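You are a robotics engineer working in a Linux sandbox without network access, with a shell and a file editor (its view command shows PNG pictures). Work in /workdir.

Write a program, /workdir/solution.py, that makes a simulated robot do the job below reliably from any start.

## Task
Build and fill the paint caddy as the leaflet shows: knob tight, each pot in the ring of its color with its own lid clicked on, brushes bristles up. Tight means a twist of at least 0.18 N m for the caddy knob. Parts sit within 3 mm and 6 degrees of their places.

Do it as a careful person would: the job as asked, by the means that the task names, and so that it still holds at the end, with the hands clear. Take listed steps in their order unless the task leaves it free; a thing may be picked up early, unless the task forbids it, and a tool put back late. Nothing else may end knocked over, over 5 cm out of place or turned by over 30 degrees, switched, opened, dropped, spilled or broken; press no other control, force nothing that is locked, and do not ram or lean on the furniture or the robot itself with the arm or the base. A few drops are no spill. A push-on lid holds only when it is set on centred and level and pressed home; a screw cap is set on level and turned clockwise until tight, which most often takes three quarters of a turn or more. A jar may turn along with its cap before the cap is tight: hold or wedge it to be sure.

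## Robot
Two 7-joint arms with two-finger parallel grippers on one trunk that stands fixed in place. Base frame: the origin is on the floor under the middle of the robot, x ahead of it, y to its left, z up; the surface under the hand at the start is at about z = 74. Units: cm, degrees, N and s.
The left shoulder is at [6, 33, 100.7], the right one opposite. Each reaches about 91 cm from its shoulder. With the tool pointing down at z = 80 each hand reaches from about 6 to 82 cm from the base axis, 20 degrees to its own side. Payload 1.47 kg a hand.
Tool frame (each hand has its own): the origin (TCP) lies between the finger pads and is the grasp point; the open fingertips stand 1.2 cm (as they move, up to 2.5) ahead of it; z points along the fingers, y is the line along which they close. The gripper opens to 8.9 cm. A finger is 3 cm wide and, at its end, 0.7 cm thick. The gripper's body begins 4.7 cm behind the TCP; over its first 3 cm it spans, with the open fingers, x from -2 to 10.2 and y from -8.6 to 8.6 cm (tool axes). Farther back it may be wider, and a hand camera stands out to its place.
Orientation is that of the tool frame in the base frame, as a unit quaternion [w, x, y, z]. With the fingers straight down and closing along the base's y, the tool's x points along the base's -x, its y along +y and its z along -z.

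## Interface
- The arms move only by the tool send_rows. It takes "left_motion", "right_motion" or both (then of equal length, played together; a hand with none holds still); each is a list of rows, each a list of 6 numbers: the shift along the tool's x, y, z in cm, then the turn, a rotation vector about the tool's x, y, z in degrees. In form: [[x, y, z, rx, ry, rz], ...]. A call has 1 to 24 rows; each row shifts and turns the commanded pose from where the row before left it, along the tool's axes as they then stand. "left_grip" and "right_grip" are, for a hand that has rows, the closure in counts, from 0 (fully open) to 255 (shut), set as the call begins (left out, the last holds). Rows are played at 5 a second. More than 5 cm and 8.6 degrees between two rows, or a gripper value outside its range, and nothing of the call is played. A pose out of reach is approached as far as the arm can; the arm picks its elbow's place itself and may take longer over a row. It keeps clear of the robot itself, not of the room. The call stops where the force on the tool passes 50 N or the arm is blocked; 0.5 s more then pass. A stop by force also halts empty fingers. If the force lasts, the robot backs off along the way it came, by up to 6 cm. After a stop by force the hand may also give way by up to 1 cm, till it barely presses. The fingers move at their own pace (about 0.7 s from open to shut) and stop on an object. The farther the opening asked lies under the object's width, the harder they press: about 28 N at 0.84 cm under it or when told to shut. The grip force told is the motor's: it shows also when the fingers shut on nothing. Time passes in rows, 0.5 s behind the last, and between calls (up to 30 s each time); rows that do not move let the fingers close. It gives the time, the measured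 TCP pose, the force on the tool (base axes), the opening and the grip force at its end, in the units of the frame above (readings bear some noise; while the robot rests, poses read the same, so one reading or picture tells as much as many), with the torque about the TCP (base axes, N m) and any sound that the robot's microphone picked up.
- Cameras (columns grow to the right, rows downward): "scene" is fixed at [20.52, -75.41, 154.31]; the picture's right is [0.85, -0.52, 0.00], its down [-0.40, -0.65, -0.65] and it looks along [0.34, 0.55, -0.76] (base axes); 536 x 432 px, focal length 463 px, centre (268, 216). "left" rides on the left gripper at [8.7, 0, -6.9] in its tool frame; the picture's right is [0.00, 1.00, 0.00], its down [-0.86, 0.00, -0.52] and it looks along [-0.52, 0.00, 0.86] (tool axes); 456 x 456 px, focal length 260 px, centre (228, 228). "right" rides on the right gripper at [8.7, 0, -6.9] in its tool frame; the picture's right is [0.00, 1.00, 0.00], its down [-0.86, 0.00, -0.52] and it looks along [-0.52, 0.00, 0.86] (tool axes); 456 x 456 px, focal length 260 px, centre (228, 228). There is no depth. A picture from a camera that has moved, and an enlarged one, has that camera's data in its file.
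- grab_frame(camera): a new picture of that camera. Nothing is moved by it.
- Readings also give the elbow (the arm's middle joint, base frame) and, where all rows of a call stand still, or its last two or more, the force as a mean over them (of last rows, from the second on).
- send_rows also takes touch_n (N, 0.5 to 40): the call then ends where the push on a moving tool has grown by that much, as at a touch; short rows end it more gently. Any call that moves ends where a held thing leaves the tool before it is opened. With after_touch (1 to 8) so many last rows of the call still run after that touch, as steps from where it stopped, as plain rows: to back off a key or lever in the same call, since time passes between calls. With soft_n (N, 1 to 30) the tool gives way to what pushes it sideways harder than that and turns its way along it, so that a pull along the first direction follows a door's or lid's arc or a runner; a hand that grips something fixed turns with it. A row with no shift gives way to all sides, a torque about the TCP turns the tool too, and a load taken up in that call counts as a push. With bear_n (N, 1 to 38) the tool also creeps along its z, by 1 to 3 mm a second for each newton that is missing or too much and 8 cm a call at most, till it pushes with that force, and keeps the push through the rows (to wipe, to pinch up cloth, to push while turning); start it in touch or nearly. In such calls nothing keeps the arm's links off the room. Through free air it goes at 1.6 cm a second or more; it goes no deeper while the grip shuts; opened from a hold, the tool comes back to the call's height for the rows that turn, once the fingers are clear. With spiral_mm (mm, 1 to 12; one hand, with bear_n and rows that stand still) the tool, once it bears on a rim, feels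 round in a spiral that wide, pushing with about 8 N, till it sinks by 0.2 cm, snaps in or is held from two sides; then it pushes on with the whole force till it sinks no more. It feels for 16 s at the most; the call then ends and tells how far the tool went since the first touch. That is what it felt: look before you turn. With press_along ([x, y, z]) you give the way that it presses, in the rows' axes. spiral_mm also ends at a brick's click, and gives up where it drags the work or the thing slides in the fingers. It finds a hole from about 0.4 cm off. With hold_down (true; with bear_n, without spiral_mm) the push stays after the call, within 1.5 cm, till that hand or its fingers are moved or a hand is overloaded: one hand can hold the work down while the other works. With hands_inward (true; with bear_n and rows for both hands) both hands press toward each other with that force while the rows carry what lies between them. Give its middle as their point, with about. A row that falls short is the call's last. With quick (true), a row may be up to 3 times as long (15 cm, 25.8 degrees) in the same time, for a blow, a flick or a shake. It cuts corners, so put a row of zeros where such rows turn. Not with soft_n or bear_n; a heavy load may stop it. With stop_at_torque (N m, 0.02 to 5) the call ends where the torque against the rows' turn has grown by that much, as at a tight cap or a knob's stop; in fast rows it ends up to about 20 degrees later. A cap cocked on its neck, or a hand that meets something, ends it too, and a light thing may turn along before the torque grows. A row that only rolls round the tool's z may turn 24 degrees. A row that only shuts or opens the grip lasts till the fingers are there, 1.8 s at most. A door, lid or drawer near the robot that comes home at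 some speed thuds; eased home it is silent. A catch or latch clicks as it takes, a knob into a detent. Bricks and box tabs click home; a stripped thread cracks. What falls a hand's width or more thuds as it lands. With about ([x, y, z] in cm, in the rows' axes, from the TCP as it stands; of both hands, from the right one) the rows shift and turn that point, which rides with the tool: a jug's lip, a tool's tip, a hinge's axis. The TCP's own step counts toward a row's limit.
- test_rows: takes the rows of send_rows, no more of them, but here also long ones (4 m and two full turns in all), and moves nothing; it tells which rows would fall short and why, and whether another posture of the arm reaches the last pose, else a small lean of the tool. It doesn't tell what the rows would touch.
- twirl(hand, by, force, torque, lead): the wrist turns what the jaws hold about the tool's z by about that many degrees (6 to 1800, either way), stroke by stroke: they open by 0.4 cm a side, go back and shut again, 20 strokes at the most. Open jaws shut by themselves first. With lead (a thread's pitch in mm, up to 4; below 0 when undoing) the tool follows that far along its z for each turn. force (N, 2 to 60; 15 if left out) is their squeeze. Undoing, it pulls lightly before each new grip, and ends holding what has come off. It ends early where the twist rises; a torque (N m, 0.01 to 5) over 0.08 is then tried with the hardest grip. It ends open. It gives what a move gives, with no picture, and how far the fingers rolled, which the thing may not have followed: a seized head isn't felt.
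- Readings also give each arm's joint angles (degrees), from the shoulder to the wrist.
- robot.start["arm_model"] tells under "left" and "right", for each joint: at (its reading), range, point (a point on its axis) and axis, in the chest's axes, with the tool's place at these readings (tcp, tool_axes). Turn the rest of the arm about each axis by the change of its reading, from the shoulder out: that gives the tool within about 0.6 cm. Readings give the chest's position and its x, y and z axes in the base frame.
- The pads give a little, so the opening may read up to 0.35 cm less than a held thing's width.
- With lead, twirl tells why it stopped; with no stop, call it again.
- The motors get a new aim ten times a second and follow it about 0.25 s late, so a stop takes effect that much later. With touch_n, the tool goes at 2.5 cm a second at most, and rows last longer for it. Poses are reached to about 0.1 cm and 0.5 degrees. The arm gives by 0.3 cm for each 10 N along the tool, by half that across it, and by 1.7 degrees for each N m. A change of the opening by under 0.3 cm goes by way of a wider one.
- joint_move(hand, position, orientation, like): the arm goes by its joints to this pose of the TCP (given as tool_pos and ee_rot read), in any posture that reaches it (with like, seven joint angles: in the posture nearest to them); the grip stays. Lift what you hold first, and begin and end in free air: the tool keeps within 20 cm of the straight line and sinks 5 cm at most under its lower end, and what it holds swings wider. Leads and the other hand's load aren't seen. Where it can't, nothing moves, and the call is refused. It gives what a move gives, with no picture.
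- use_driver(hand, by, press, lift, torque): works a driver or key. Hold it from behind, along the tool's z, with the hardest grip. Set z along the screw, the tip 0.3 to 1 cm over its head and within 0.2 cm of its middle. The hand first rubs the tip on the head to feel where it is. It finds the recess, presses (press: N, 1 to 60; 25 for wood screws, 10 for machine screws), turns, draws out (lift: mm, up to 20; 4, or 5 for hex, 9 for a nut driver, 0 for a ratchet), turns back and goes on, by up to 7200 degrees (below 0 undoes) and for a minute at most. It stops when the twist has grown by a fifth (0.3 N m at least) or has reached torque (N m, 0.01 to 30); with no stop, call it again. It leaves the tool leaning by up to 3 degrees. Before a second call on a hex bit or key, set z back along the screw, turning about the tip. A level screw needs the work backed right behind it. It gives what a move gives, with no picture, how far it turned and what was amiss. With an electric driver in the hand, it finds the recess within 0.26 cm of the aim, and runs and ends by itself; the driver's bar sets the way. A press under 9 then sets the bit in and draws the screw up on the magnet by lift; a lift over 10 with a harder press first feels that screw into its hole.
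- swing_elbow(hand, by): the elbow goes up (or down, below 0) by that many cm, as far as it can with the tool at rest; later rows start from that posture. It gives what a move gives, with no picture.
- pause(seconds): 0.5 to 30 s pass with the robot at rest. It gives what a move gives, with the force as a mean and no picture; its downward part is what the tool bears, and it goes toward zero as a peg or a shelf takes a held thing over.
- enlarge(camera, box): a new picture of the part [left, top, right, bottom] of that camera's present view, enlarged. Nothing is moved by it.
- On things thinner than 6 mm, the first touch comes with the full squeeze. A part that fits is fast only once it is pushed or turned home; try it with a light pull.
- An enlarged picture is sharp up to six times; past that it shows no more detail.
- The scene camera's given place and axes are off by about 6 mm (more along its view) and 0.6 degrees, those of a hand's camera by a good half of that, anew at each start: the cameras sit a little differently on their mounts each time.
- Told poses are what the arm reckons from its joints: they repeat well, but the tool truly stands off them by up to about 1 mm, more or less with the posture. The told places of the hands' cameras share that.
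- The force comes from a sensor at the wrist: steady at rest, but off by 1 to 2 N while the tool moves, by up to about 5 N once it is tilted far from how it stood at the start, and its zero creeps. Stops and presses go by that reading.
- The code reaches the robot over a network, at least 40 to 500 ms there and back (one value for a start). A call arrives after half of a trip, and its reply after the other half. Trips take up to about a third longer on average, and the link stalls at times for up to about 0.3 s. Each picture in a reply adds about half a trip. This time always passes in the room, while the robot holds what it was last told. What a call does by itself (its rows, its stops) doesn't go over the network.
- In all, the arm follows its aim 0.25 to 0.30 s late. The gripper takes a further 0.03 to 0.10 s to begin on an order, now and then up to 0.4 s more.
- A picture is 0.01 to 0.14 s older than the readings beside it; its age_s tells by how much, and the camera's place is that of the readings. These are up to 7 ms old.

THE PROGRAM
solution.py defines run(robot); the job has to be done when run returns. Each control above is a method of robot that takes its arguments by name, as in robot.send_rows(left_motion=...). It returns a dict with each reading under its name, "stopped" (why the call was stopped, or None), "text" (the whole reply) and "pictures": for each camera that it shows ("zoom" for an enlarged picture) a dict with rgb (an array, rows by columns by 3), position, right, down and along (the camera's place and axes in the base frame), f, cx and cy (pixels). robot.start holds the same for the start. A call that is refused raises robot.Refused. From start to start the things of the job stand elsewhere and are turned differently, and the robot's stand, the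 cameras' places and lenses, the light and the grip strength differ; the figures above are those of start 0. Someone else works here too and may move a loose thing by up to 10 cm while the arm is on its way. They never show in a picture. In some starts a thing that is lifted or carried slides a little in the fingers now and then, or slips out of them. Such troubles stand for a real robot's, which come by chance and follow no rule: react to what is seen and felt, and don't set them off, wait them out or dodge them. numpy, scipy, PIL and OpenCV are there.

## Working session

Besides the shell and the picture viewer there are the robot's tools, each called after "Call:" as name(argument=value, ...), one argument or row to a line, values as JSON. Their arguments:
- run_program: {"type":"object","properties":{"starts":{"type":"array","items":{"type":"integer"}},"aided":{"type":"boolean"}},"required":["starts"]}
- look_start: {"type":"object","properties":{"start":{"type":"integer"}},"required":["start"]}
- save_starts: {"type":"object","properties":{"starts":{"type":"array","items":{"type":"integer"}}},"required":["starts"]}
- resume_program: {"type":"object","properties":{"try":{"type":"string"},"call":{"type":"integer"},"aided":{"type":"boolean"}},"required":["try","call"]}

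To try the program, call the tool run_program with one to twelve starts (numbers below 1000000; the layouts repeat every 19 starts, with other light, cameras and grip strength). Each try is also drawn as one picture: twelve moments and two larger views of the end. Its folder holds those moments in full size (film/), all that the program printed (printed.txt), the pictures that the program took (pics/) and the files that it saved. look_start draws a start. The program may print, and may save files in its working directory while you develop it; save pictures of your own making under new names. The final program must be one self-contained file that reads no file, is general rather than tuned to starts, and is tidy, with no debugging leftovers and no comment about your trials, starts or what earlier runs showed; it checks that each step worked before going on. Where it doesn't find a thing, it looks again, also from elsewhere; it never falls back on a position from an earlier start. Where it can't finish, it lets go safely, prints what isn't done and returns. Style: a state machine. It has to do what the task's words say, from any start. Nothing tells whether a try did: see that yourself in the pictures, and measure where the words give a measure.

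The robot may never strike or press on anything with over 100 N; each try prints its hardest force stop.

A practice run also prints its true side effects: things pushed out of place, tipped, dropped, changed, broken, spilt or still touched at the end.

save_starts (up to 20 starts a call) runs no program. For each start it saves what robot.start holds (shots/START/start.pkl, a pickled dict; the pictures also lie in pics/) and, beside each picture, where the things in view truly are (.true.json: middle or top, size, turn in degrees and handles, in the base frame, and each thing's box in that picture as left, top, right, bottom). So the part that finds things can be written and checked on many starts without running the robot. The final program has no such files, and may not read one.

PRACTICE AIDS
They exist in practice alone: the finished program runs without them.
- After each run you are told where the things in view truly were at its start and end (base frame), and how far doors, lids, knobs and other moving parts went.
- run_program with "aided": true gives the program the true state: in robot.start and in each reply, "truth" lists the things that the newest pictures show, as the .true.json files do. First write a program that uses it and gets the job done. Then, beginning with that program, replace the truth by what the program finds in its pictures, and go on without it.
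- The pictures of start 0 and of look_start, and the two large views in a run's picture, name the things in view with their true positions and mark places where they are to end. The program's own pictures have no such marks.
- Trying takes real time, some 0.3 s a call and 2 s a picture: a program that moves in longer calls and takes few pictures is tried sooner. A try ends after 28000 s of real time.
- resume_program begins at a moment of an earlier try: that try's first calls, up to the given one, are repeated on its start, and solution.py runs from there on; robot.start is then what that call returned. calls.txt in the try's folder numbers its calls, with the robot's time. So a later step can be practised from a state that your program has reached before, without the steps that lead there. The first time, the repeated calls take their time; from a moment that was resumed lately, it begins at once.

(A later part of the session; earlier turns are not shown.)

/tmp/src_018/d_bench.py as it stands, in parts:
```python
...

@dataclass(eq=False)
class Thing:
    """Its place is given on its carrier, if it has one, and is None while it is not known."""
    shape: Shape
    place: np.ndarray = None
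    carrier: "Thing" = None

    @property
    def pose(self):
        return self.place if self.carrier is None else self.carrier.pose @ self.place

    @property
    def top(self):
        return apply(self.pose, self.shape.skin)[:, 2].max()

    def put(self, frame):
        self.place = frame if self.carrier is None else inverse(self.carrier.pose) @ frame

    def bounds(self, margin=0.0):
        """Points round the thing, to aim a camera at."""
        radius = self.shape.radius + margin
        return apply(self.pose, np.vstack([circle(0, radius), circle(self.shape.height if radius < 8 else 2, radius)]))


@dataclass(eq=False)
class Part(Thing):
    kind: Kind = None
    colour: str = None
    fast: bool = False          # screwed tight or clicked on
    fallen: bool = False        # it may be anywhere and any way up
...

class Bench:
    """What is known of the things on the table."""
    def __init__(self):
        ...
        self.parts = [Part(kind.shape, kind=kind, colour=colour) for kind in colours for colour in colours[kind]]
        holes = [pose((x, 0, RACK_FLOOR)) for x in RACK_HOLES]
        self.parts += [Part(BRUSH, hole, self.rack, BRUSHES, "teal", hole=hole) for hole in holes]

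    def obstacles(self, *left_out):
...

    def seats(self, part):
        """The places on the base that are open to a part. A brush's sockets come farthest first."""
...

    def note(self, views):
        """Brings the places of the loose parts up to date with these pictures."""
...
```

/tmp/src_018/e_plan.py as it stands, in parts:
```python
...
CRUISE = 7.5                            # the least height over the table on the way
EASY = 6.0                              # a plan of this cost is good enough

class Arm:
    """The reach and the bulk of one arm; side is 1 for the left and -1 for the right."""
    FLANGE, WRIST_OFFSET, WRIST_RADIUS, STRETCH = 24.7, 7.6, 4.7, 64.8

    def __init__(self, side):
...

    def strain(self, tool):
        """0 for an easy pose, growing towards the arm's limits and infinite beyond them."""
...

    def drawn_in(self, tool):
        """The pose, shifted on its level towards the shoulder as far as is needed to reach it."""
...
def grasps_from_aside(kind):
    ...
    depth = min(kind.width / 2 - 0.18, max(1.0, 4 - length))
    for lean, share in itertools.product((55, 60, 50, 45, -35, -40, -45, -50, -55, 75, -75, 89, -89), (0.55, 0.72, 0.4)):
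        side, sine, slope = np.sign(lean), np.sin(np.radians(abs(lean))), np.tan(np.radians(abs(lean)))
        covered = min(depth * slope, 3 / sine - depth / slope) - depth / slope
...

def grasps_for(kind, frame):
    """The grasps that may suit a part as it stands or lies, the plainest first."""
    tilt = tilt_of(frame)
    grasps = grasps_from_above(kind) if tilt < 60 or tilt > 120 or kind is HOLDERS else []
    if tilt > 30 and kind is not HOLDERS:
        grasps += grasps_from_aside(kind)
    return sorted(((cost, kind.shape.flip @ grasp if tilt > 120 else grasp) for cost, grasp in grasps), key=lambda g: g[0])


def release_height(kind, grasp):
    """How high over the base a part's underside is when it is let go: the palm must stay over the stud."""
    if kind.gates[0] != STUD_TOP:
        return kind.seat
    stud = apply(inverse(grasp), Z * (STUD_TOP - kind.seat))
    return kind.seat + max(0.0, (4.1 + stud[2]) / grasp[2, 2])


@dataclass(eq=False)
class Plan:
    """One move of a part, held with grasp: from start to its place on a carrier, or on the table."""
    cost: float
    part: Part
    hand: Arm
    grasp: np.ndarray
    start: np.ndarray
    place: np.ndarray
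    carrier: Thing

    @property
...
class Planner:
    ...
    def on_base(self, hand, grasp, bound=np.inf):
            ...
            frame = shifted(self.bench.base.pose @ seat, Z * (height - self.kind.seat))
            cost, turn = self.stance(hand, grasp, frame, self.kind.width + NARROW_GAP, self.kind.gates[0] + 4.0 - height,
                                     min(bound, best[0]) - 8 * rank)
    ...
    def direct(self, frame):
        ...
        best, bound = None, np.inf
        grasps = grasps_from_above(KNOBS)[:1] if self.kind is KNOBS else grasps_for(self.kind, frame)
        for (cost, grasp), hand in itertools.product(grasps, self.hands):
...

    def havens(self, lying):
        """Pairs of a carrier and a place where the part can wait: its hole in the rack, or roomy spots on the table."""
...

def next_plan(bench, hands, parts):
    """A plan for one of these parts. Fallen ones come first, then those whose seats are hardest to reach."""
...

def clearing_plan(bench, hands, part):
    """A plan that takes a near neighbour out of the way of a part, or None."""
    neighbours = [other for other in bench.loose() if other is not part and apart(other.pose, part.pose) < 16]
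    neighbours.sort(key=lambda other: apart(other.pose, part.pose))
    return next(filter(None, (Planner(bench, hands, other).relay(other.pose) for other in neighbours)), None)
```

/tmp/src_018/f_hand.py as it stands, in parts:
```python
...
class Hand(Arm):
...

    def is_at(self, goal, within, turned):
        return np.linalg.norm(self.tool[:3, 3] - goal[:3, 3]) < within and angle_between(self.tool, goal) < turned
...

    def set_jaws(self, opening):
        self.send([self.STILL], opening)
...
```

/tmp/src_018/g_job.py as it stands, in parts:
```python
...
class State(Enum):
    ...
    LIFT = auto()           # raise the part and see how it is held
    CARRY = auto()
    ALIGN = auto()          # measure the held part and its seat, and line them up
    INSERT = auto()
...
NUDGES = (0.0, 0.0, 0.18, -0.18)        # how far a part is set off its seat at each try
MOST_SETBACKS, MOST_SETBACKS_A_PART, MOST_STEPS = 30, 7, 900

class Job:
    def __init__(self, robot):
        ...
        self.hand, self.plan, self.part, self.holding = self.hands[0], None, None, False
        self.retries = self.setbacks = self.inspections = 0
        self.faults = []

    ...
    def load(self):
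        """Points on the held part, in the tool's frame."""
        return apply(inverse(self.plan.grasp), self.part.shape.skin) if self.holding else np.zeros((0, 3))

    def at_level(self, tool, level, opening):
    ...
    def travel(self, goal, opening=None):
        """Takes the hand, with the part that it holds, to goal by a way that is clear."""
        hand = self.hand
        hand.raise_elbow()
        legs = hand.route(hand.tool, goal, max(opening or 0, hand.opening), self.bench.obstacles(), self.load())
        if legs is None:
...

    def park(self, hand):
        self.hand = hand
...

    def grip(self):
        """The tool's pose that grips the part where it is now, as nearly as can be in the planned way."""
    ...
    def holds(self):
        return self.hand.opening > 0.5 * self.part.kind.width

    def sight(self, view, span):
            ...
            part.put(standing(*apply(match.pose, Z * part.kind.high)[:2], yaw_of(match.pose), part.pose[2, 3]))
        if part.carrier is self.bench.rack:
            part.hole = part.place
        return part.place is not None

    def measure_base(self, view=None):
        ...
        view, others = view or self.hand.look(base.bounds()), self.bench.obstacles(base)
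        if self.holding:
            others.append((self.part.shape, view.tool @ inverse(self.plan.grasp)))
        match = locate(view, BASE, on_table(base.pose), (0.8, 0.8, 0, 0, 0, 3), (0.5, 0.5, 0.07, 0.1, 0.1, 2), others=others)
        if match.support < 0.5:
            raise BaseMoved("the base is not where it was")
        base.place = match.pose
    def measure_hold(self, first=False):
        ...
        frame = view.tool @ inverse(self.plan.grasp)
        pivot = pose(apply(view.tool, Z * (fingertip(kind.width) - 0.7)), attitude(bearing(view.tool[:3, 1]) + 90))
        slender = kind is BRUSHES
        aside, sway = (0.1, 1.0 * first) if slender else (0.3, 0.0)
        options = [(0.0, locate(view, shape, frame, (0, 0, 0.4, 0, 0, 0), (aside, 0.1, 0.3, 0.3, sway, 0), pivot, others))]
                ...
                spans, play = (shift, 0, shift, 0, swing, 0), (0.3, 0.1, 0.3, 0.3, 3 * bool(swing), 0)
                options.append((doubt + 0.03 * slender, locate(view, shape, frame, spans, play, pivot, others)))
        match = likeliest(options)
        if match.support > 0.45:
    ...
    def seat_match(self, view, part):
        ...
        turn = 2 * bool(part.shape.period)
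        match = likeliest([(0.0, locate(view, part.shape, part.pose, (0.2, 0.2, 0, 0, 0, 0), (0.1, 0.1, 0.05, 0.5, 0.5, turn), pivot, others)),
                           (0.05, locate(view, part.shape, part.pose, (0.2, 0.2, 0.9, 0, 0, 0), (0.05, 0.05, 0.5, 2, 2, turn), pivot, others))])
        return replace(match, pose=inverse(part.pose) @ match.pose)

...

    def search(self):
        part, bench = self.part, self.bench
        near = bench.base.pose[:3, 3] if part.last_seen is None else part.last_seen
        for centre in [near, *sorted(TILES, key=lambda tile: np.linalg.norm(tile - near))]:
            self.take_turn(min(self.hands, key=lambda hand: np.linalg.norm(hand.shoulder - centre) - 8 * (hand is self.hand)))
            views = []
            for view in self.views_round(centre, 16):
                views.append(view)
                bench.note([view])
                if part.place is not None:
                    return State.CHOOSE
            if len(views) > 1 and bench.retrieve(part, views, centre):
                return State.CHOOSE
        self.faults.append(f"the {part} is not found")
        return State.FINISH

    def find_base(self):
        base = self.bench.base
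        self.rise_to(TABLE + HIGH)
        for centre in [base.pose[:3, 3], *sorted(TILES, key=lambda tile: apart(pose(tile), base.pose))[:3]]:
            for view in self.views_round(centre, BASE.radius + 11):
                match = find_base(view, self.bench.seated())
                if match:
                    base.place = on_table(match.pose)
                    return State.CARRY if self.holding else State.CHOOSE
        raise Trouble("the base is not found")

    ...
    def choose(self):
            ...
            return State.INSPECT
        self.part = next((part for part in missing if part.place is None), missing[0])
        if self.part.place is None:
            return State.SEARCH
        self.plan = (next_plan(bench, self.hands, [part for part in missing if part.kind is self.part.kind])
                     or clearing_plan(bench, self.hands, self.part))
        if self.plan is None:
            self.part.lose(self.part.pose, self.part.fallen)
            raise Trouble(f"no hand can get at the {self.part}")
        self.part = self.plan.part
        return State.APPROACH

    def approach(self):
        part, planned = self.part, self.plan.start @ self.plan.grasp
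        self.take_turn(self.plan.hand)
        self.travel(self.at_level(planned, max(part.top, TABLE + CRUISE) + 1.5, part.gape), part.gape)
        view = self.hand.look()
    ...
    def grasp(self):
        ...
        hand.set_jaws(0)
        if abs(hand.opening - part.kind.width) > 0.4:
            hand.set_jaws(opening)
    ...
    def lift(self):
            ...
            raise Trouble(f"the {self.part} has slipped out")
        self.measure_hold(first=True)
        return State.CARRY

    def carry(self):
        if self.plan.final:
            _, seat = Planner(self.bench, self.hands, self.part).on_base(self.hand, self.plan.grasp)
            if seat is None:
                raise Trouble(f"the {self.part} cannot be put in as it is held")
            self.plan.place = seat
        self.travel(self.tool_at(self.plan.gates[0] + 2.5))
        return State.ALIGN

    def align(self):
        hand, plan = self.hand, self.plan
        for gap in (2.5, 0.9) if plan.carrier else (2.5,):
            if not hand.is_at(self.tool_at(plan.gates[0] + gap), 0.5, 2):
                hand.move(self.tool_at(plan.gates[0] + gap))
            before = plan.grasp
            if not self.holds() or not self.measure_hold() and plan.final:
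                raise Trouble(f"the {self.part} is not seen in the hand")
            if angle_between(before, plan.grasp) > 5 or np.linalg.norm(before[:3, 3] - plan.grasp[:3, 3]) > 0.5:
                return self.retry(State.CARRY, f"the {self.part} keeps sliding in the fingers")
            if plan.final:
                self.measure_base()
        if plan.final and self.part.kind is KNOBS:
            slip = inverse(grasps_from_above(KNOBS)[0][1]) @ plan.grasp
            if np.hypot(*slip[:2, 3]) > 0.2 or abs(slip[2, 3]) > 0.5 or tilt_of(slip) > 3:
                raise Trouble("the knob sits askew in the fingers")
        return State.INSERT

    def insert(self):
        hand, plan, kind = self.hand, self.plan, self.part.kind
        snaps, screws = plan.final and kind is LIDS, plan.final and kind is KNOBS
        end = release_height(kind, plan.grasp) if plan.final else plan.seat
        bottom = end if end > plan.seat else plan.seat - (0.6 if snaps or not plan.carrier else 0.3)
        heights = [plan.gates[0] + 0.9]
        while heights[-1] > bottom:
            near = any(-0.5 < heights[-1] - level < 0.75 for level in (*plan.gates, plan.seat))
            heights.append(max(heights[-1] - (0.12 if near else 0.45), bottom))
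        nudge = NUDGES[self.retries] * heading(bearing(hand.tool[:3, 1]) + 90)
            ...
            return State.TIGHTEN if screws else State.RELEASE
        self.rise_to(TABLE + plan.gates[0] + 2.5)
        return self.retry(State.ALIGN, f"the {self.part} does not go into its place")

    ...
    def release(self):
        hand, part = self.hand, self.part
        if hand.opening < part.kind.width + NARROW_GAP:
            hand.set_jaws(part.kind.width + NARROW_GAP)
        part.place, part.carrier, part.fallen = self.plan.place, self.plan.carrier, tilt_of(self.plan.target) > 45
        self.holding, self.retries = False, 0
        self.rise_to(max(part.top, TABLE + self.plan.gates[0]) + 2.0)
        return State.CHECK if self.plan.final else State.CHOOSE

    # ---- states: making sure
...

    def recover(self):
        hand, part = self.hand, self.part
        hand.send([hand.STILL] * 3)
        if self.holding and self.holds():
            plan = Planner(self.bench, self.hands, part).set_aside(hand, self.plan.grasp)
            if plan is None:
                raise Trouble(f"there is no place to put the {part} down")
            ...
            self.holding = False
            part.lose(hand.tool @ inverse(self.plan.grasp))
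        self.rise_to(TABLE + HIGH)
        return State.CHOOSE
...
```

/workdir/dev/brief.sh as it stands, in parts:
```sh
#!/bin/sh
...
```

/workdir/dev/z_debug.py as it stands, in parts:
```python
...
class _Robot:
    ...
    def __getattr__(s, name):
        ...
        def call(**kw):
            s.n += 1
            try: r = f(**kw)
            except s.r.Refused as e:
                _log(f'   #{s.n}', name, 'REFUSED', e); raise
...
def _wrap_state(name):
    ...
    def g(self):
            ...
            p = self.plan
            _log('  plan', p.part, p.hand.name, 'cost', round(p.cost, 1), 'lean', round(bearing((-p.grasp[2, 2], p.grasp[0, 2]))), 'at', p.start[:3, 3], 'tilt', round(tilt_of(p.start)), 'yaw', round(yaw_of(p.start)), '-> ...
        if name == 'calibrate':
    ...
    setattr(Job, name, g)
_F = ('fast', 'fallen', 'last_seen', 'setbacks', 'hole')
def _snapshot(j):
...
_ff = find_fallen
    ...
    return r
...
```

```bash
cd /workdir; sed -n 1470,1500p runs/018_start45/log.txt > /tmp/x.txt; W=200 dev/brief.sh /tmp/x.txt; python3 - <<'E'
import json,glob
f=sorted(glob.glob('/workdir/runs/018_start25/pics/*.json'))
for g in f[40:43]: print(g, open(g).read()[:500])
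E
```

```text
1940.7    #1048 r 5  p [64.3, -2.76, 94.14] F [0.3, 0.5, -0.4] o 1.19   
1940.7 ALIGN teal brush
1940.7       hold: pic#1049 s 0.60/0.56/0.61/0.61/0.51 origin in tool [-6.01  0.02  8.15] change [ 0.09  0.02 -0.09] turn [-0.1  -0.   -0.12] True
1940.7       fit BASE pic#1050 s0.79 v0.24 at [60.99  1.61 74.01] shift [0.03 0.05 0.01] turn [-0.01 -0.01 -0.01] tilt 0.0
1942.8    #1051 r 3  p [64.31, -2.63, 92.47] F [0.0, 0.2, -0.3] o 1.19   
1942.8       hold: pic#1052 s 0.61/0.57/0.61/0.61/0.54 origin in tool [-6.19  0.02  8.34] change [-0.17  0.01  0.18] turn [-0.03  0.   -0.03] True
1942.8       fit BASE pic#1053 s0.81 v0.25 at [60.98  1.6  74.  ] shift [-0.01 -0.01 -0.  ] turn [-0.   -0.01 -0.05] tilt 0.0
1942.8 INSERT teal brush
1944.8    #1054 r 3  p [64.34, -2.78, 92.69] F [0.2, 0.4, -0.2] o 1.19   
1950.3    #1055 r 24 {'touch_n': 4} p [64.28, -2.62, 86.52] F [0.0, 0.5, -0.4] o 1.19   
1952.7    #1056 r 9 {'touch_n': 4} p [64.33, -2.63, 85.88] F [-0.4, -0.5, 2.9] o 1.19   
1952.7 RELEASE teal brush
1953.8    #1057 r 1 {'right_grip': 190} p [64.32, -2.65, 85.65] F [-0.1, 0.6, -0.4] o 2.21   
1955.8    #1058 r 7  p [64.23, -2.61, 97.74] F [-0.1, 0.5, -0.4] o 2.21   
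1955.8 CHECK teal brush
1955.8       fit BASE pic#1059 s0.82 v0.31 at [61.    1.61 74.  ] shift [0.02 0.02 0.  ] turn [-0.   -0.01 -0.03] tilt 0.0
1955.8       fit BRUSH pic#1060 s0.63 v0.79 at [63.44 -0.47 77.35] shift [ 0.03 -0.09  1.5 ] turn [-0.24 -0.62  0.  ] tilt 0.7
1955.8 TROUBLE the teal brush is not seen in its place | [-0.1, 0.5, -0.4] | right_mean force: [-0.29, 0.49, -0.12] | right_moment: [0.0, 0.03, -0.02] | right_opening: 2.21 | right_gripper_force: 0.1 
1955.8   scene pic 1061
1955.8   truth {'name': 'brush holder', 'centre': [60.8, 1.7, 81.9], 'size': [6.8, 6.8, 1.8], 'yaw': -178.0, 'tilt': 0, 'foot_top_z': [81.0, 82.8]}
1955.8   truth {'name': 'chubby brush', 'centre': [63.0, 4.2, 84.3], 'size': [1.3, 1.3, 17.1], 'yaw': 77.0, 'tilt': 0, 'foot_top_z': [75.8, 92.9]}
1955.8   truth {'name': 'chubby brush', 'centre': [63.2, -0.4, 84.3], 'size': [1.3, 1.3, 17.1], 'yaw': -8.0, 'tilt': 0, 'foot_top_z': [75.8, 92.9]}
1955.8   truth {'name': 'chubby brush', 'centre': [63.5, -28.0, 83.1], 'size': [1.3, 1.3, 17.1], 'yaw': -129.0, 'tilt': 0, 'foot_top_z': [74.6, 91.7]}
1955.8   truth {'name': 'chubby brush', 'centre': [63.6, -33.5, 83.1], 'size': [1.3, 1.3, 17.1], 'yaw': -59.0, 'tilt': 0, 'foot_top_z': [74.6, 91.7]}
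1955.8 RECOVER teal brush
1957.8    #1062 r 3  p [64.23, -2.61, 97.72] F [-0.2, 0.5, -0.5] o 2.21   
1959.1    #1063 r 3  p [64.23, -2.61, 97.72] F [-0.1, 0.4, -0.4] o 2.21   
1959.1 CHOOSE teal brush
1959.1 SEARCH teal brush
1962.8    #1064 r 15 {'right_grip': 0} p [63.32, -0.49, 97.59] F [-0.2, 0.5, -0.2] o 8.87   
1968.5    #1066 r 24 {'right_grip': 0} p [61.49, -1.61, 96.65] F [-0.1, 0.5, -0.2] o 8.87   
/workdir/runs/018_start25/pics/100_zoom.json {"position": [46.55, 16.28, 86.25], "right": [0.5415, -0.8407, -0.0027], "down": [-0.7154, -0.4625, 0.5238], "along": [-0.4415, -0.2818, -0.8518], "f": 466.4, "cx": 229.8, "cy": 206.5, "age_s": 0.04}
/workdir/runs/018_start25/pics/1012_right.json {"position": [47.67, -0.18, 96.6], "right": [-0.6979, -0.7161, 0.0061], "down": [-0.6962, 0.6765, -0.2403], "along": [0.1679, -0.172, -0.9707], "f": 259.8, "cx": 228.0, "cy": 228.0, "age_s": 0.03}
/workdir/runs/018_start25/pics/1014_zoom.json {"position": [47.45, -0.21, 90.81], "right": [-0.6994, -0.7148, 0.0003], "down": [-0.6942, 0.6791, -0.2386], "along": [0.1703, -0.167, -0.9711], "f": 493.6, "cx": 228.0, "cy": 70.3, "age_s": 0.036}
```

```bash
cd /workdir; cat > /tmp/e1.py <<'E'
exec(open('/workdir/dev/ed.py').read())
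D='src/d_bench.py'
between(D,'@dataclass(eq=False)\nclass Part','class Bench','''@dataclass(eq=False)
class Part(Thing):
    kind: Kind = None
    colour: str = None
    fast: bool = False          # screwed tight or clicked on
    fallen: bool = False        # it may be anywhere and any way up
    on_head: bool = False
    last_seen: np.ndarray = None
    setbacks: tuple = ()        # the poses of the tool at which something went wrong with it
    attempts: int = 0           # how often it was looked for or reached for

    def __str__(self):
        return f"{self.colour} {self.kind.name}"

    @property
    def width(self):
        """How wide it is where it is gripped."""
        return (self.kind.upturned if self.on_head else self.kind).width

    @property
    def gape(self):
        """How wide the jaws are opened to take it."""
        return self.width + (NARROW_GAP if self.fallen else WIDE_GAP)

    def lose(self, near, fallen=True):
        self.place, self.carrier, self.last_seen, self.fallen = None, None, on_table(near)[:3, 3], fallen


''')
sub(D,'''        holes = [pose((x, 0, RACK_FLOOR)) for x in RACK_HOLES]
        self.parts += [Part(BRUSH, hole, self.rack, BRUSHES, "teal", hole=hole) for hole in holes]
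''','''        self.holes = [pose((x, 0, RACK_FLOOR)) for x in RACK_HOLES]
        self.parts += [Part(BRUSH, hole, self.rack, BRUSHES, "teal") for hole in self.holes]
''')
between(D,'    def seats(self, part):','    def note(self, views):','''    def vacant(self, part, carrier, places):
        """Those of the places on a carrier that no other part of this one's kind takes up."""
        taken = [other.place for other in self.parts
                 if other.carrier is carrier and other.kind is part.kind and other is not part]
        return [place for place in places if all(apart(place, other) > 1 for other in taken)]

    def seats(self, part):
        """The places on the base that are open to a part. A brush's sockets come farthest first."""
        spots = SOCKETS if part.kind is BRUSHES else [RINGS.get(part.colour, (0, 0))]
        seats = self.vacant(part, self.base, [pose((*spot, part.kind.seat)) for spot in spots])
        return sorted(seats, key=lambda seat: -apart(self.base.pose @ seat, standing(0, self.rack.pose[1, 3])))

    def berths(self, part):
        """Pairs of a carrier and an open place on it that is made for the part."""
        holes = self.vacant(part, self.rack, self.holes if part.kind is BRUSHES else [])
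        return [(self.base, seat) for seat in self.seats(part)] + [(self.rack, hole) for hole in holes]

    def settle(self, part, frame):
        """Takes note of where a lost part was found: in a berth, upright on the table or otherwise."""
        if part.shape.reversible and tilt_of(frame) > 90:
            frame = frame @ part.shape.flip
        part.on_head = tilt_of(frame) > 120 and part.kind.under is not None
        for carrier, place in self.berths(part) if part.fast or part.kind not in (KNOBS, LIDS) else ():
            if part.kind.is_home(inverse(carrier.pose @ place) @ frame):
                part.carrier, part.place, part.fallen = carrier, place, False
                return
        if not part.shape.period:
            frame = pose(frame[:3, 3], rot(Z * bearing(frame[:3, 2])) @ rot(Y * tilt_of(frame)))
        air = apply(frame, part.shape.skin)[:, 2].min() - TABLE
        part.fast, part.fallen = False, tilt_of(frame) > 8 or air > 0.5
        if part.fallen:
            part.place = shifted(frame, -Z * air) if air < 0.3 else frame
        else:
            part.place = standing(*frame[:2, 3], yaw_of(frame) if part.shape.period else 0)

    def follow_rack(self, views):
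        """Takes note if the pictures show that the rack was moved."""
        match, before = best_of(find_rack, views), yaw_of(self.rack.pose)
        if match and apart(match.pose, self.rack.pose) > 1.5:
            self.rack.place = standing(*match.pose[:2, 3], before + wrap(yaw_of(match.pose) - before, 180))

    def trace(self, part, views, around, reach, hunches=()):
        """The pose of a lost part within reach of a point, from pictures from several sides, or None."""
        if len(views) < 2:
            return None
        berths = [carrier.pose @ place for carrier, place in self.berths(part)]
        hunches = [*hunches, *(shifted(berth, Z * rise) for berth in berths for rise in np.arange(0, 10, 0.4))]
        if part.kind in LOOSE_KINDS:
            hunches += [found.pose for view in views for found in sightings(view, [part.kind], self.obstacles())]
        return Finder(views, part.kind, part.colour, self.obstacles(), around, reach).best(berths, hunches)

''')

P='src/e_plan.py'
between(P,'    def strain(self, tool):','    def drawn_in','''    def bend(self, tool, wrist):
        """By how much the hand is bent from the forearm, and how far round from the downward way."""
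        out = wrist - self.shoulder
        span, level = np.linalg.norm(out), heading(bearing(out))
        cosine = (self.FOREARM ** 2 + span ** 2 - self.UPPER_ARM ** 2) / (2 * self.FOREARM * span)
        dip = np.arccos(min(cosine, 1)) + np.radians(self.ELBOW_CRANK) - np.arcsin(out[2] / span)
        ahead, down = np.cos(dip) * level - np.sin(dip) * Z, -np.sin(dip) * level - np.cos(dip) * Z
        along, under, aside = tool[:3, 2] @ np.column_stack([ahead, down, heading(bearing(out) + 90)])
        return bearing((along, np.hypot(under, aside))), abs(bearing((under, aside)))

    def strain(self, tool):
        """0 for an easy pose, growing towards the arm's limits and infinite beyond them."""
        wrist, roll = self.wrist(tool)
        span, across = np.linalg.norm(wrist - self.shoulder), -self.side * tool[1, 3]
        if not 24 < span < self.STRETCH - 0.4 or abs(roll) > 152 or across > 28:
            return np.inf
        bend, twist = self.bend(tool, wrist)
        if bend < 4 or twist > 115:
            return np.inf
        return (1.5 / (self.STRETCH - span) + max(35 - span, 0) / 4 + (roll / 150) ** 4 + max(across, 0) / 25
                + max(18 - bend, 0) / 7)

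''')
sub(P,'''    FLANGE, WRIST_OFFSET, WRIST_RADIUS, STRETCH = 24.7, 7.6, 4.7, 64.8
''','''    FLANGE, WRIST_OFFSET, WRIST_RADIUS = 24.7, 7.6, 4.7
    UPPER_ARM, FOREARM, ELBOW_CRANK, STRETCH = 29.77, 35.1, 12.7, 64.8
''')
sub(P,'''    for lean, share in itertools.product((55, 60, 50, 45, -35, -40, -45, -50, -55, 75, -75, 89, -89), (0.55, 0.72, 0.4)):
''','''    shares = (0.55, 0.72, 0.4, 0.25, 0.85, 0.1) if kind is BRUSHES else (0.55, 0.72, 0.4)
    for lean, share in itertools.product((55, 60, 50, 45, -35, -40, -45, -50, -55, 75, -75, 89, -89), shares):
''')
between(P,'def grasps_for(kind, frame):','def release_height','''def grasps_for(kind, frame):
    """The grasps that may suit a part as it stands or lies, the plainest first."""
    tilt, grasps = tilt_of(frame), []
    if tilt < 60 or kind is HOLDERS and tilt <= 120:
        grasps += grasps_from_above(kind)
    if tilt > 120 and kind.under:
        grasps += [(cost, kind.shape.flip @ grasp) for cost, grasp in grasps_from_above(kind.upturned)]
    elif tilt > 30 and kind is not HOLDERS:
        grasps += grasps_from_aside(kind)
    return sorted(grasps, key=lambda grasp: grasp[0])


def plain_grasp(kind):
    return grasps_from_above(kind)[0][1]


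def hanging(tool):
    """The pose with the fingers down from which a hand swings into a level pose."""
    return pose(tool[:3, 3] - 22 * tool[:3, 2], rot(90 * heading(bearing(tool[:3, 2]) + 90)) @ tool[:3, :3])


''')
sub(P,'''    """One move of a part, held with grasp: from start to its place on a carrier, or on the table."""
''','''    """One move of a part, held with grasp: from start to its place on a carrier, or on the table.

    Without a place it goes to the other hand, which turns it the right way up.
    """
''')
sub(P,'''    start: np.ndarray
    place: np.ndarray
    carrier: Thing
''','''    start: np.ndarray = None
    place: np.ndarray = None
    carrier: Thing = None
''')
sub(P,'self.kind.width + NARROW_GAP, self.kind.gates[0] + 4.0','self.kind.width + NARROW_GAP, self.kind.gates[0] + 4.0')
sub(P,'grasps = grasps_from_above(KNOBS)[:1] if self.kind is KNOBS','grasps = [(0.0, plain_grasp(KNOBS))] if self.kind is KNOBS')
between(P,'    def havens(self, lying):','def next_plan','''    def havens(self, tilt):
        """Roomy places on the table where the part can wait: upright, on its side or on its head."""
        shape, lying = self.part.shape, tilt == 90
        spots = [standing(x, y) for x in np.arange(34, 56, 3.0) for y in np.arange(-45, 46, 3.0)]
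        spots.sort(key=lambda spot: 0.07 * apart(spot, standing(44, 0))
                   - clearance(spot[None, :3, 3], self.obstacles, 9 + 4 * lying))
        places = []
        for spot in spots:
            if len(places) < 4 and all(apart(spot, other) > 8 for other in places):
                places.append(spot)
        resting = pose(axes=rot(Y * tilt)) @ pose(-shape.middle)
        resting = shifted(resting, -Z * apply(resting, shape.skin)[:, 2].min()) if tilt else np.eye(4)
        yaws = (45, 135, 225, 315) if lying else (0,)
        places = [spot @ standing(0, 0, yaw, 0) @ resting for spot in places for yaw in yaws]
        return [place for place in places if clearance(apply(place, shape.skin), self.obstacles, 2) > 1]

    def to_haven(self, hand, grasp, place, carrier=None, bound=np.inf):
        frame = Thing(None, place, carrier).pose
        cost, turned = self.at(hand, grasp, frame, bound)
        if turned is None:
            return None
        return Plan(cost, self.part, hand, grasp, None, place @ inverse(frame) @ turned, carrier)

    def picks(self, frame):
        return [(cost, hand, grasp) for cost, grasp in grasps_for(self.kind, frame) for hand in self.hands]

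    def relay(self, frame, tilt, least_way=0.0):
        """The best plan that sets the part down where another hand or grasp can take it on, or None."""
        best, bound = None, np.inf
        for place in self.havens(tilt):
            if best and apart(best.place, place) > 8 + self.part.shape.height * bool(tilt):
                break
            onward = apart(place, frame) >= least_way and (
                self.direct(place) or tilt and self.kind is not BRUSHES and self.relay(place, 0))
            for cost, hand, grasp in self.picks(frame) if onward else ():
                cost += onward.cost + 2
                pick_cost, start = self.at(hand, grasp, frame, bound - cost)
                plan = start is not None and self.to_haven(hand, grasp, place, bound=bound - cost - pick_cost)
                if plan:
                    bound = cost + pick_cost + plan.cost
                    best = replace(plan, cost=bound, start=start)
        return best

    def meeting(self, giver, grasp):
        """The cost and both tools' poses for handing the part over: level, face to face and with crossed jaws."""
        taker, options = next(hand for hand in self.hands if hand is not giver), []
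        for x, yaw in itertools.product((44, 49, 54, 59), (90, -90)):
            taking = pose((x, 0, TABLE + MEETING), attitude(90 * giver.side, 90))
            giving = taking @ inverse(plain_grasp(self.kind)) @ standing(0, 0, yaw, 0) @ grasp
            cost = sum(hand.strain(tool) + hand.strain(hanging(tool)) for hand, tool in ((giver, giving), (taker, taking)))
            if clearance(giver.body(giving, FULL_OPENING), self.obstacles, 3) > 2:
                options.append((cost, giving, taking))
        return min(options, key=lambda option: option[0], default=(np.inf, None, None))

    def turn_over(self, frame):
        """The best plan that takes the part from its head to the other hand, or None."""
        best, bound = None, np.inf
        for cost, hand, grasp in self.picks(frame):
            pick_cost, start = self.at(hand, grasp, frame, bound - cost)
            if start is not None:
                cost += pick_cost + 0.3 * self.meeting(hand, grasp)[0]
                if cost < bound:
                    best, bound = Plan(cost, self.part, hand, grasp, start), cost
        return best

    def set_aside(self, hand, grasp):
        """A plan that frees the hand of the part that it holds with grasp, or None."""
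        places = ((place, None) for tilt in ((90,) if self.kind is BRUSHES else (0, 180, 90)) for place in self.havens(tilt))
        holes = ((hole, carrier) for carrier, hole in self.bench.berths(self.part) if carrier is self.bench.rack)
        return next(filter(None, (self.to_haven(hand, grasp, *haven) for haven in itertools.chain(places, holes))), None)

    def best(self):
        """The best plan for the part, or None. One that is hemmed in as it lies is taken to open ground first."""
        frame, slender = self.part.pose, self.kind is BRUSHES
        if self.part.on_head:
            return self.turn_over(frame)
        plans = [self.direct(frame)]
        if plans[0] is None or plans[0].cost > EASY and not slender:
            plans.append(self.relay(frame, 90 * slender))
        if not any(plans) and self.part.fallen and not slender:
            plans.append(self.relay(frame, 90))
        return min(filter(None, plans), key=lambda plan: plan.cost, default=None)


''')
between(P,'def clearing_plan',None,'''def clearing_plan(bench, hands, part):
    """A plan that takes a near neighbour out of the way of a part, or None."""
    points = apply(part.pose, part.shape.skin)
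    gaps = {other: gaps_to(points, other.shape, other.pose).min()
            for other in bench.loose() if other is not part and other.place is not None}
    neighbours = sorted((other for other, gap in gaps.items() if gap < 9), key=gaps.get)
    return next(filter(None, (Planner(bench, hands, other).relay(other.pose, 0, 8.0) for other in neighbours)), None)
''')
sub(P,'''EASY = 6.0 ''','''MEETING = 30.0                          # the height over the table at which the hands meet
EASY = 6.0 ''')
E
python3 /tmp/e1.py; python3 - <<'E'
exec(open('/workdir/dev/lib.py').read())
t=pose((48,0,104),attitude(-90,90)); print(t); print(hanging(t))
A=Arm(1); R=Arm(-1)
# check the bend model against logged joints
import re
for run in ['018_start25','018_start45']:
    r=Run(run); L=open(f'/workdir/runs/{run}/log.txt').read().split('\n'); J={}
    for l in L:
        m=re.search(r'#(\d+) \w+ ([lr]) .* J \[(.*?)\]',l)
        if m: J[int(m[1])]=(m[2],[int(x) for x in m[3].split(',')])
    E=[]
    for n,v in r.d['views'].items():
        if n-1 in J and J[n-1][0]==v['hand'][0]:
            a=A if v['hand']=='left' else R; tool=v['told']@inverse(CAMERA); j=J[n-1][1]
            b,tw=a.bend(tool,a.wrist(tool)[0]); E.append((b,tw,j[5],j[4],j[2],a.strain(tool)))
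    E=np.array(E); ok=(abs(E[:,4])<25)&(E[:,2]>0)
    print(run,len(E),np.percentile(E[ok,0]-E[ok,2],[1,10,50,90,99]),np.percentile(E[ok,1]-abs(E[ok,3]),[1,10,50,90,99]),np.isinf(E[:,5]).sum())
    print(np.unique(E[(E[:,2]<12)|np.isinf(E[:,5])].round(),axis=0)[:14])
E
```

```text
[[  0.  -1.   0.  48.]
 [ -0.  -0.  -1.   0.]
 [  1.   0.  -0. 104.]
 [  0.   0.   0.   1.]]
[[  0.  -1.  -0.  48.]
 [ -1.  -0.   0.  22.]
 [  0.   0.  -1. 104.]
 [  0.   0.   0.   1.]]
018_start25 818 [-10.3   -1.85  -0.07   4.6    6.86] [-15.94  -9.25  -1.31   8.9   12.73] 1
[[  30.    0.  -46. -153.  -34.    0.]
 [  30.    0.  -44. -162.  -23.    0.]
 [  31.    0.  -49. -146.  -44.    0.]
 [  31.    0.  -47. -154.  -34.    0.]
 [  32.    1.  -47. -153.  -36.    0.]
 [  42.    0.  -53. -165.  -27.    0.]
 [  42.    0.  -52. -172.  -15.    0.]
 [  49.   37.  -53.  168.   51.    0.]
 [  54.   40.  -55.  173.   50.    0.]
 [  59.   57.  -58. -138.   15.    0.]
 [  66.   50.  -75.  122.   16.    0.]
 [  68.   48.  -77.  123.   16.    0.]
 [  73.   47.  -80.  125.   17.    0.]
 [  90.    0.   89.    9.  -12.   inf]]
018_start45 344 [-3.1  -1.12 -0.17  4.16 12.36] [-17.65 -10.77  -2.66  10.49  18.51] 14
[[  34.  143.   14. -124.  -25.   inf]
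 [  38.  140.   26.  121.  -12.   inf]
 [  38.  141.   26.  122.  -13.   inf]
 [  39.  149.   17. -134.  -20.   inf]
 [  40.  144.   28.  125.  -13.   inf]
 [  40.  144.   28.  126.  -12.   inf]
 [  40.  146.  -35.  -40.   25.   inf]
 [  40.  150.   18. -135.  -19.   inf]
 [  41.  144.   28.  126.  -13.   inf]
 [  47.  154.  -43.  -31.   19.   inf]
 [  47.  156.  -44.  -30.   19.   inf]
 [  85.  151.   83.  145.  -14.   inf]
 [  91.    0.   90.   -4.    5.   inf]]
```

```bash
cd /workdir; cat > /tmp/e2.py <<'E'
exec(open('/workdir/dev/ed.py').read())
H='src/f_hand.py'
sub(H,'''    def is_at(self, goal, within, turned):''','''    @property
    def wrist_flipped(self):
        return abs(self.reading("joint angles")[4]) > 115 or self.reading("joint angles")[5] < 0

    def is_at(self, goal, within, turned):''')
sub(H,'''    def set_jaws(self, opening):''','''    def swing_in(self, goal, opening=None):
        """Swings from hanging beside a level pose to a little short of it."""
        self.move(goal @ pose(-Z * 7), opening=opening)

    def swing_out(self):
        """Draws back from a level pose, if it is in one, and lets the fingers point down."""
        if self.tool[2, 2] > -0.3:
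            back = self.tool @ pose(-Z * 7)
            self.move(back, back, hanging(self.tool))

    def set_jaws(self, opening):''')
J='src/g_job.py'
sub(J,'''    CARRY = auto()
''','''    OFFER = auto()          # hold out a part that was on its head to the other hand
    TAKE_OVER = auto()
    CARRY = auto()
''')
sub(J,'MOST_SETBACKS, MOST_SETBACKS_A_PART, MOST_STEPS = 30, 7, 900','MOST_SETBACKS, MOST_SETBACKS_A_PART, MOST_ATTEMPTS, MOST_STEPS = 30, 8, 24, 900')
sub(J,'''        return apply(inverse(self.plan.grasp), self.part.shape.skin) if self.holding else np.zeros((0, 3))
''','''        if self.holding and self.hand is self.plan.hand:
            return apply(inverse(self.plan.grasp), self.part.shape.skin)
        return np.zeros((0, 3))
''')
between(J,'    def park(self, hand):','    def grip(self):','''    def other(self, hand):
        return next(other for other in self.hands if other is not hand)

    def park(self, hand):
        self.hand = hand
        hand.swing_out()
        if not hand.is_at(hand.home, 3, 15):
            self.travel(hand.home)
        if hand.elbow_swing > 35 or hand.wrist_flipped:
            hand.unwind(hand.home)

    def take_turn(self, hand):
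        """Gets the other hand out of this one's way."""
        self.park(self.other(hand))
        self.hand = hand
        if hand.elbow_swing > 50 or hand.wrist_flipped:
            self.park(hand)

    def views_round(self, centre, radius, aside=0.0):
        """Goes to three sides of a point, and yields a picture from each. aside makes them more slanting."""
        hand = self.hand
        for roll, lean in ((-110, 0), (0, 20), (110, 0)):
            axes = attitude(bearing(centre - hand.shoulder) + roll * hand.side, lean)
            for level in TABLE + HIGH + np.arange(0, 13, 4):
                goal = self.at_level(pose(centre + axes @ (aside, 0, -6), axes), level, hand.opening)
                body = np.vstack([hand.body(goal, FULL_OPENING), apply(goal, self.load())])
                if hand.strain(goal) < np.inf and clearance(body, self.bench.obstacles(), 2) > 1.5:
                    self.travel(goal, None if self.holding else FULL_OPENING)
                    yield hand.look(centre + np.vstack([circle(0, radius), circle(3, radius)]))
                    break

''')
sub(J,'return self.hand.opening > 0.5 * self.part.kind.width','return self.plan.hand.opening > 0.5 * self.part.width')
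sub(J,'''        if part.carrier is self.bench.rack:
            part.hole = part.place
''','''        if part.carrier is self.bench.rack:
            self.bench.holes = [part.place if apart(hole, part.place) < 2.5 else hole for hole in self.bench.holes]
''')
sub(J,'fingertip(kind.width) - 0.7))','fingertip(self.part.width) - 0.7))')
sub(J,'''                options.append((doubt + 0.03 * slender, locate(view, shape, frame, spans, play, pivot, others)))
''','''                doubt = (doubt + 0.03 * slender) * (0.4 if jolted else 1)
                options.append((doubt, locate(view, shape, frame, spans, play, pivot, others)))
''')
sub(J,'''        slender = kind is BRUSHES
        aside, sway''','''        slender, jolted, self.jolted = kind is BRUSHES, self.jolted, False
        aside, sway''')
sub(J,'''        self.retries = self.setbacks = self.inspections = 0
''','''        self.jolted = False             # the held part has just met something
        self.retries = self.setbacks = self.inspections = 0
''')
between(J,'        match = likeliest([(0.0, locate(view, part.shape, part.pose, (0.2','        return replace(match','''        down, raised = (locate(view, part.shape, part.pose, (0.2, 0.2, rise, 0, 0, 0), (*play, turn), pivot, others)
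                        for rise, play in ((0, (0.1, 0.1, 0.05, 0.5, 0.5)), (0.9, (0.05, 0.05, 0.5, 2, 2))))
        match = likeliest([(0.0, down), (0.15 if part.kind is BRUSHES else 0.05, raised)])
''')
between(J,'    def search(self):','    def find_base(self):','''    def search(self):
        part, bench = self.part, self.bench
        near = bench.base.pose[:3, 3] if part.last_seen is None else part.last_seen
        part.fallen = part.fallen or part.attempts > 4
        for centre in [near, *sorted(TILES, key=lambda tile: np.linalg.norm(tile - near))]:
            self.take_turn(min(self.hands, key=lambda h: np.linalg.norm(h.shoulder - centre) - 8 * (h is self.hand)))
            views = []
            for view in self.views_round(centre, 16):
                views.append(view)
                bench.note([view])
                if part.place is not None:
                    return State.CHOOSE
            if part.kind is BRUSHES:
                bench.follow_rack(views)
            frame = bench.trace(part, views, centre, 16)
            if frame is not None:
                middle = apply(frame, part.shape.middle)
                views += self.views_round(middle - 1.5 * Z, part.shape.size + 3, 8.0)
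                frame = bench.trace(part, views, middle, 3, [frame])
            if frame is not None:
                bench.settle(part, frame)
                return State.CHOOSE
        self.faults.append(f"the {part} is not found")
        return State.FINISH

''')
between(J,'        self.part = next((part for part in missing if part.place is None), missing[0])','    def approach(self):','''        self.part = next((part for part in missing if part.place is None), missing[0])
        if self.part.place is not None:
            self.plan = (next_plan(bench, self.hands, [part for part in missing if part.kind is self.part.kind])
                         or clearing_plan(bench, self.hands, self.part))
            if self.plan is None:
                self.part.lose(self.part.pose, self.part.fallen)
                raise Trouble(f"no hand can get at the {self.part}")
            self.part = self.plan.part
        self.part.attempts += 1
        if self.part.attempts > MOST_ATTEMPTS:
            self.faults.append(f"the {self.part} cannot be got into its place")
            return State.FINISH
        return State.SEARCH if self.part.place is None else State.APPROACH

''')
sub(J,'if abs(hand.opening - part.kind.width) > 0.4:','if abs(hand.opening - part.width) > 0.4:')
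sub(J,'''        self.measure_hold(first=True)
        return State.CARRY

''','''        self.measure_hold(first=True)
        return State.OFFER if self.plan.place is None else State.CARRY

    def meeting(self):
        cost, giving, taking = Planner(self.bench, self.hands, self.part).meeting(self.plan.hand, self.plan.grasp)
        if cost == np.inf:
            raise Trouble(f"the {self.part} cannot be handed over as it is held")
        return giving, taking

    def offer(self):
        self.travel(hanging(self.meeting()[0]))
        if not self.holds() or not self.measure_hold():
            raise Trouble(f"the {self.part} is not seen in the hand")
        giving = self.meeting()[0]
        self.hand.swing_in(giving)
        self.hand.move(giving)
        return State.TAKE_OVER

    def take_over(self):
        part, giver, taking = self.part, self.hand, self.meeting()[1]
        taker = self.hand = self.other(giver)
        gape = part.kind.width + 2 * WIDE_GAP
        self.travel(hanging(taking), gape)
        taker.swing_in(taking)
        if taker.feel([taking @ pose(-Z * 3.5), taking], 5) and not taker.is_at(taking, 0.3, 2):
            raise Trouble(f"the fingers met something on their way to the {part}")
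        taker.set_jaws(0)
        if abs(taker.opening - part.kind.width) > 0.4:
            taker.set_jaws(gape)
            raise Trouble(f"the fingers did not close on the {part}")
        giver.set_jaws(part.gape + 1)
        part.on_head = False
        self.plan = Plan(0.0, part, taker, plain_grasp(part.kind), None, self.bench.seats(part)[0], self.bench.base)
        self.park(giver)
        self.hand = taker
        taker.swing_out()
        return State.LIFT

''')
sub(J,'slip = inverse(grasps_from_above(KNOBS)[0][1]) @ plan.grasp','slip = inverse(plain_grasp(KNOBS)) @ plan.grasp')
sub(J,'''        self.rise_to(TABLE + plan.gates[0] + 2.5)
        return self.retry''','''        self.jolted = True
        self.rise_to(TABLE + plan.gates[0] + 2.5)
        return self.retry''')
sub(J,'''        if hand.opening < part.kind.width + NARROW_GAP:
            hand.set_jaws(part.kind.width + NARROW_GAP)
''','''        if hand.opening < part.width + NARROW_GAP:
            hand.set_jaws(part.width + NARROW_GAP)
''')
sub(J,'''        return State.CHECK if self.plan.final else State.CHOOSE
''','''        if self.plan.carrier is None and (part.fallen or part.setbacks):
            part.lose(part.pose)
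        return State.CHECK if self.plan.final else State.CHOOSE
''')
between(J,'    def recover(self):','        if self.holding and self.holds():','''    def recover(self):
        if self.holding:
            self.take_turn_with_load()
        hand, part = self.hand, self.part
        hand.send([hand.STILL] * 3)
''')
sub(J,'''        if self.holding:
            self.take_turn_with_load()
        hand, part = self.hand, self.part
        hand.send([hand.STILL] * 3)
''','''        if self.holding and self.hand is not self.plan.hand:
            self.park(self.hand)
            self.hand = self.plan.hand
        hand, part = self.hand, self.part
        hand.send([hand.STILL] * 3)
        last_held = self.holding and hand.tool @ inverse(self.plan.grasp)
        hand.swing_out()
''')
sub(J,'part.lose(hand.tool @ inverse(self.plan.grasp))\n        self.rise_to','part.lose(last_held)\n        self.rise_to')
sub(J,'''        hand = self.hand
        if self.holding:
            hand.feel(''','''        if self.holding:
            hand = self.hand = self.plan.hand
            hand.swing_out()
            hand.feel(''')

Dg='dev/z_debug.py'
between(Dg,'_ff = find_fallen','_look = Hand.look','''_fb = Finder.best
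_fi = Finder.__init__
def _fi2(self, views, kind, colour, *a):
    _fi(self, views, kind, colour, *a); self.colour = colour
def _fb2(self, berths, hunches):
    c = _time.process_time(); r = _fb(self, berths, hunches); views = self.views
    _D.setdefault('fallen', []).append(dict(ns=[v.n for v in views], shape=_names[id(self.shape)], colour=self.colour, around=self.around, reach=self.reach, berths=berths, others=[(_names.get(id(s)), f) for s, f in self.others], hunches=hunches, result=r))
    _log('      fallen', [v.n for v in views], None if r is None else (apply(r, self.shape.middle), round(tilt_of(r)), round(self.merit(support(views, self.shape, r, self.others)), 2)), 'cpu', round(_time.process_time() - c, 1))
    return r
Finder.best, Finder.__init__ = _fb2, _fi2
''')
sub(Dg,"_F = ('fast', 'fallen', 'last_seen', 'setbacks', 'hole')","_F = ('fast', 'fallen', 'last_seen', 'setbacks', 'on_head', 'attempts')")
sub(Dg,"""            s.n += 1
""","""            s.n += 1
            if _D['t'] > globals().get('CAP', 3200): raise RuntimeError('time cap')
""")
sub(Dg,"'->', round(yaw_of(p.target)), 'base' if p.final else 'table', 'cpu'","'->', p.place is not None and (round(yaw_of(p.target)), round(tilt_of(p.target))), 'base' if p.final else 'table', 'cpu'")
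E
python3 /tmp/e2.py; sed -i 's/out.append(f"{.LR.\[pl.hand.side<0\]}{lean_of(pl.grasp)}:{pl.cost:.1f}->/if pl.place is None: return out+[f"handover {pl.hand.side} {lean_of(pl.grasp)} {pl.cost:.1f} x{Planner(B,arms,p).meeting(pl.hand,pl.grasp)[2][0,3]}({time.time()-t0:.0f}s)"]\n        &/' dev/t8.py
export OMP_NUM_THREADS=1; (python3 dev/t7.py 0 1 2 3 4 5 6 7 > /tmp/o1.txt 2>&1 &  python3 dev/t7.py 8 9 10 11 13 14 15 17 > /tmp/o2.txt 2>&1; wait); cat /tmp/o1.txt /tmp/o2.txt | cut -c1-330
```

```text
0 [60. -6.] 21 s 
1 [63. -2.] 20 s gpL10:5.4(2.0,0.5)/10 ypL10:5.8(2.0,0.5)/10 glR0:5.1(2.0,0.7)/10
2 [ 62. -12.] 22 s gkL22>:5.3(2.0,2.0)/8 gpL0>:6.0(2.0,2.0)/8
3 [ 61. -13.] 22 s 
4 [57.  3.] 22 s 
5 [62.  1.] 22 s 
6 [ 60. -11.] 27 s ypR10:5.9(2.0,0.9)/10 opL15>:6.0(2.0,2.0)/8
7 [60.  2.] 19 s 
8 [62.  3.] 22 s gsL-30:5.1(2.0,0.6)/17 blR18>:5.9(1.9,2.0)/20
9 [56. -7.] 21 s 
10 [59. -8.] 18 s gpL10:5.8(2.0,0.5)/10
11 [62.  1.] 33 s gpL50:6.6(2.0,0.5)/8 blR-10:5.6(1.5,0.7)/18
13 [ 55. -10.] 22 s 
14 [64. -3.] 36 s rpL10>:7.1(2.0,2.0)/8
15 [67. -7.] 37 s gpL0>:8.0(2.0,2.0)/8 gpR10:5.6(2.0,0.5)/10 ypL40>:8.5(1.2,2.0)/8 blR45>:9.4(1.0,2.0)/8 olR20:12.1(0.3,0.8)/12
17 [ 67. -11.] 33 s opL15>:6.3(2.0,2.0)/8 ypL25>:9.3(2.0,2.0)/8 ypR10:5.3(2.0,0.5)/10
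```

```bash
cd /workdir; export OMP_NUM_THREADS=1; (timeout 500 python3 dev/t8.py 1 "[(10,180),(14,180),(5,180),(3,180),(1,180),(12,90)]" > /tmp/o1.txt 2>&1 &  timeout 500 python3 dev/t8.py 2 "[(16,90),(19,90),(7,90),(3,82),(1,100),(2,90)]" > /tmp/o2.txt 2>&1; wait); cat /tmp/o1.txt /tmp/o2.txt | cut -c1-230
```

```text
7 red lid 180 [ 41. -29.] room 8.6 ['handover -1 160 1.2 x49.0(0s)']
8 red lid 180 [ 55. -13.] room 5.5 ['handover -1 -180 0.2 x49.0(0s)']
0 red lid 180 [ 61. -20.] room 1.8 ['handover -1 -180 0.5 x49.0(0s)']
4 blue lid 180 [ 59. -20.] room 1.6 ['handover -1 -180 2.8 x49.0(1s)']
3 blue lid 180 [ 44. -22.] room 8.0 ['handover -1 170 0.7 x49.0(0s)']
9 blue lid 180 [ 65. -52.] room 6.3 ['handover -1 -180 0.3 x49.0(0s)']
7 orange pot 180 [57. 15.] room 0.7 ['handover 1 -170 1.1 x54.0(0s)']
15 orange pot 180 [52.  3.] room 5.8 ['handover 1 -180 0.3 x49.0(0s)']
8 orange pot 180 [57. 16.] room 1.4 ['handover 1 -180 2.0 x49.0(1s)']
10 gold knob 180 [49.  0.] room 1.2 ['handover -1 -180 1.2 x49.0(1s)']
4 gold knob 180 [61. 16.] room 1.8 ['handover 1 -180 0.6 x49.0(0s)']
13 gold knob 180 [82. 14.] room 3.7 ['handover 1 150 3.3 x49.0(0s)']
17 black brush holder 180 [64. 15.] room 0.8 ['handover 1 -180 0.3 x49.0(0s)']
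3 black brush holder 180 [75.  2.] room 1.5 ['handover -1 -162 2.2 x59.0(0s)']
11 black brush holder 180 [57. 24.] room 5.4 ['handover 1 -180 0.2 x49.0(0s)']
10 yellow lid 90 [ 53. -25.] room 5.3 ['L-40:7.3->0(1s)', 'R0:1.8->base(1s)']
11 yellow lid 90 [45. -1.] room 6.0 ['R50:3.0->base(1s)']
2 yellow lid 90 [ 48. -26.] room 5.6 ['R50:3.4->base(1s)']
14 teal brush 90 [ 68. -17.] room 0.4 ['R75:11.5->90(14s)', 'L50:3.6->base(2s)']
4 teal brush 90 [61. -9.] room 0.2 ['R75:17.4->90(10s)', 'L-50:2.7->base(1s)']
14 teal brush 90 [ 60. -29.] room 0.2 ['R89:9.0->90(12s)', 'L50:3.6->base(2s)']
10 teal brush 90 [ 64. -18.] room 0.4 ['R-89:10.7->90(10s)', 'R50:2.5->base(1s)']
8 teal brush 90 [68. -7.] room 1.1 ['R89:9.2->90(6s)', 'L50:2.0->base(0s)']
4 teal brush 90 [ 59. -11.] room 1.6 ['L-50:3.3->base(1s)']
6 green pot 90 [56.  2.] room 1.5 ['L-40:6.7->0(3s)', 'R0:3.1->base(1s)']
4 green pot 90 [35. 20.] room 3.7 ['R50:8.0->0(2s)', 'L-10:2.6->base(1s)']
17 green pot 90 [57.  1.] room 2.8 ['L50:6.5->0(3s)', 'R0:2.7->base(1s)']
3 gold knob 82 [58.  2.] room 1.4 ['NONE(12s)']
14 gold knob 82 [55. 10.] room 4.5 ['L60:5.8->0(0s)', 'R0:1.1->base(0s)']
8 gold knob 82 [72. 18.] room 6.2 ['L89:11.3->90(3s)', 'R50:4.4->0(0s)', 'L0:0.8->base(0s)']
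3 black brush holder 100 [77.  8.] room 6.8 ['NONE(1s)']
5 black brush holder 100 [59. 43.] room 6.9 ['NONE(4s)']
14 black brush holder 100 [62. 12.] room 3.8 ['NONE(3s)']
9 brown carrying grip 90 [53. 28.] room 8.4 ['L50:2.9->base(1s)']
9 brown carrying grip 90 [52. 24.] room 6.1 ['L60:3.3->base(1s)']
7 brown carrying grip 90 [69. 25.] room 5.5 ['L60:3.7->base(1s)']
```

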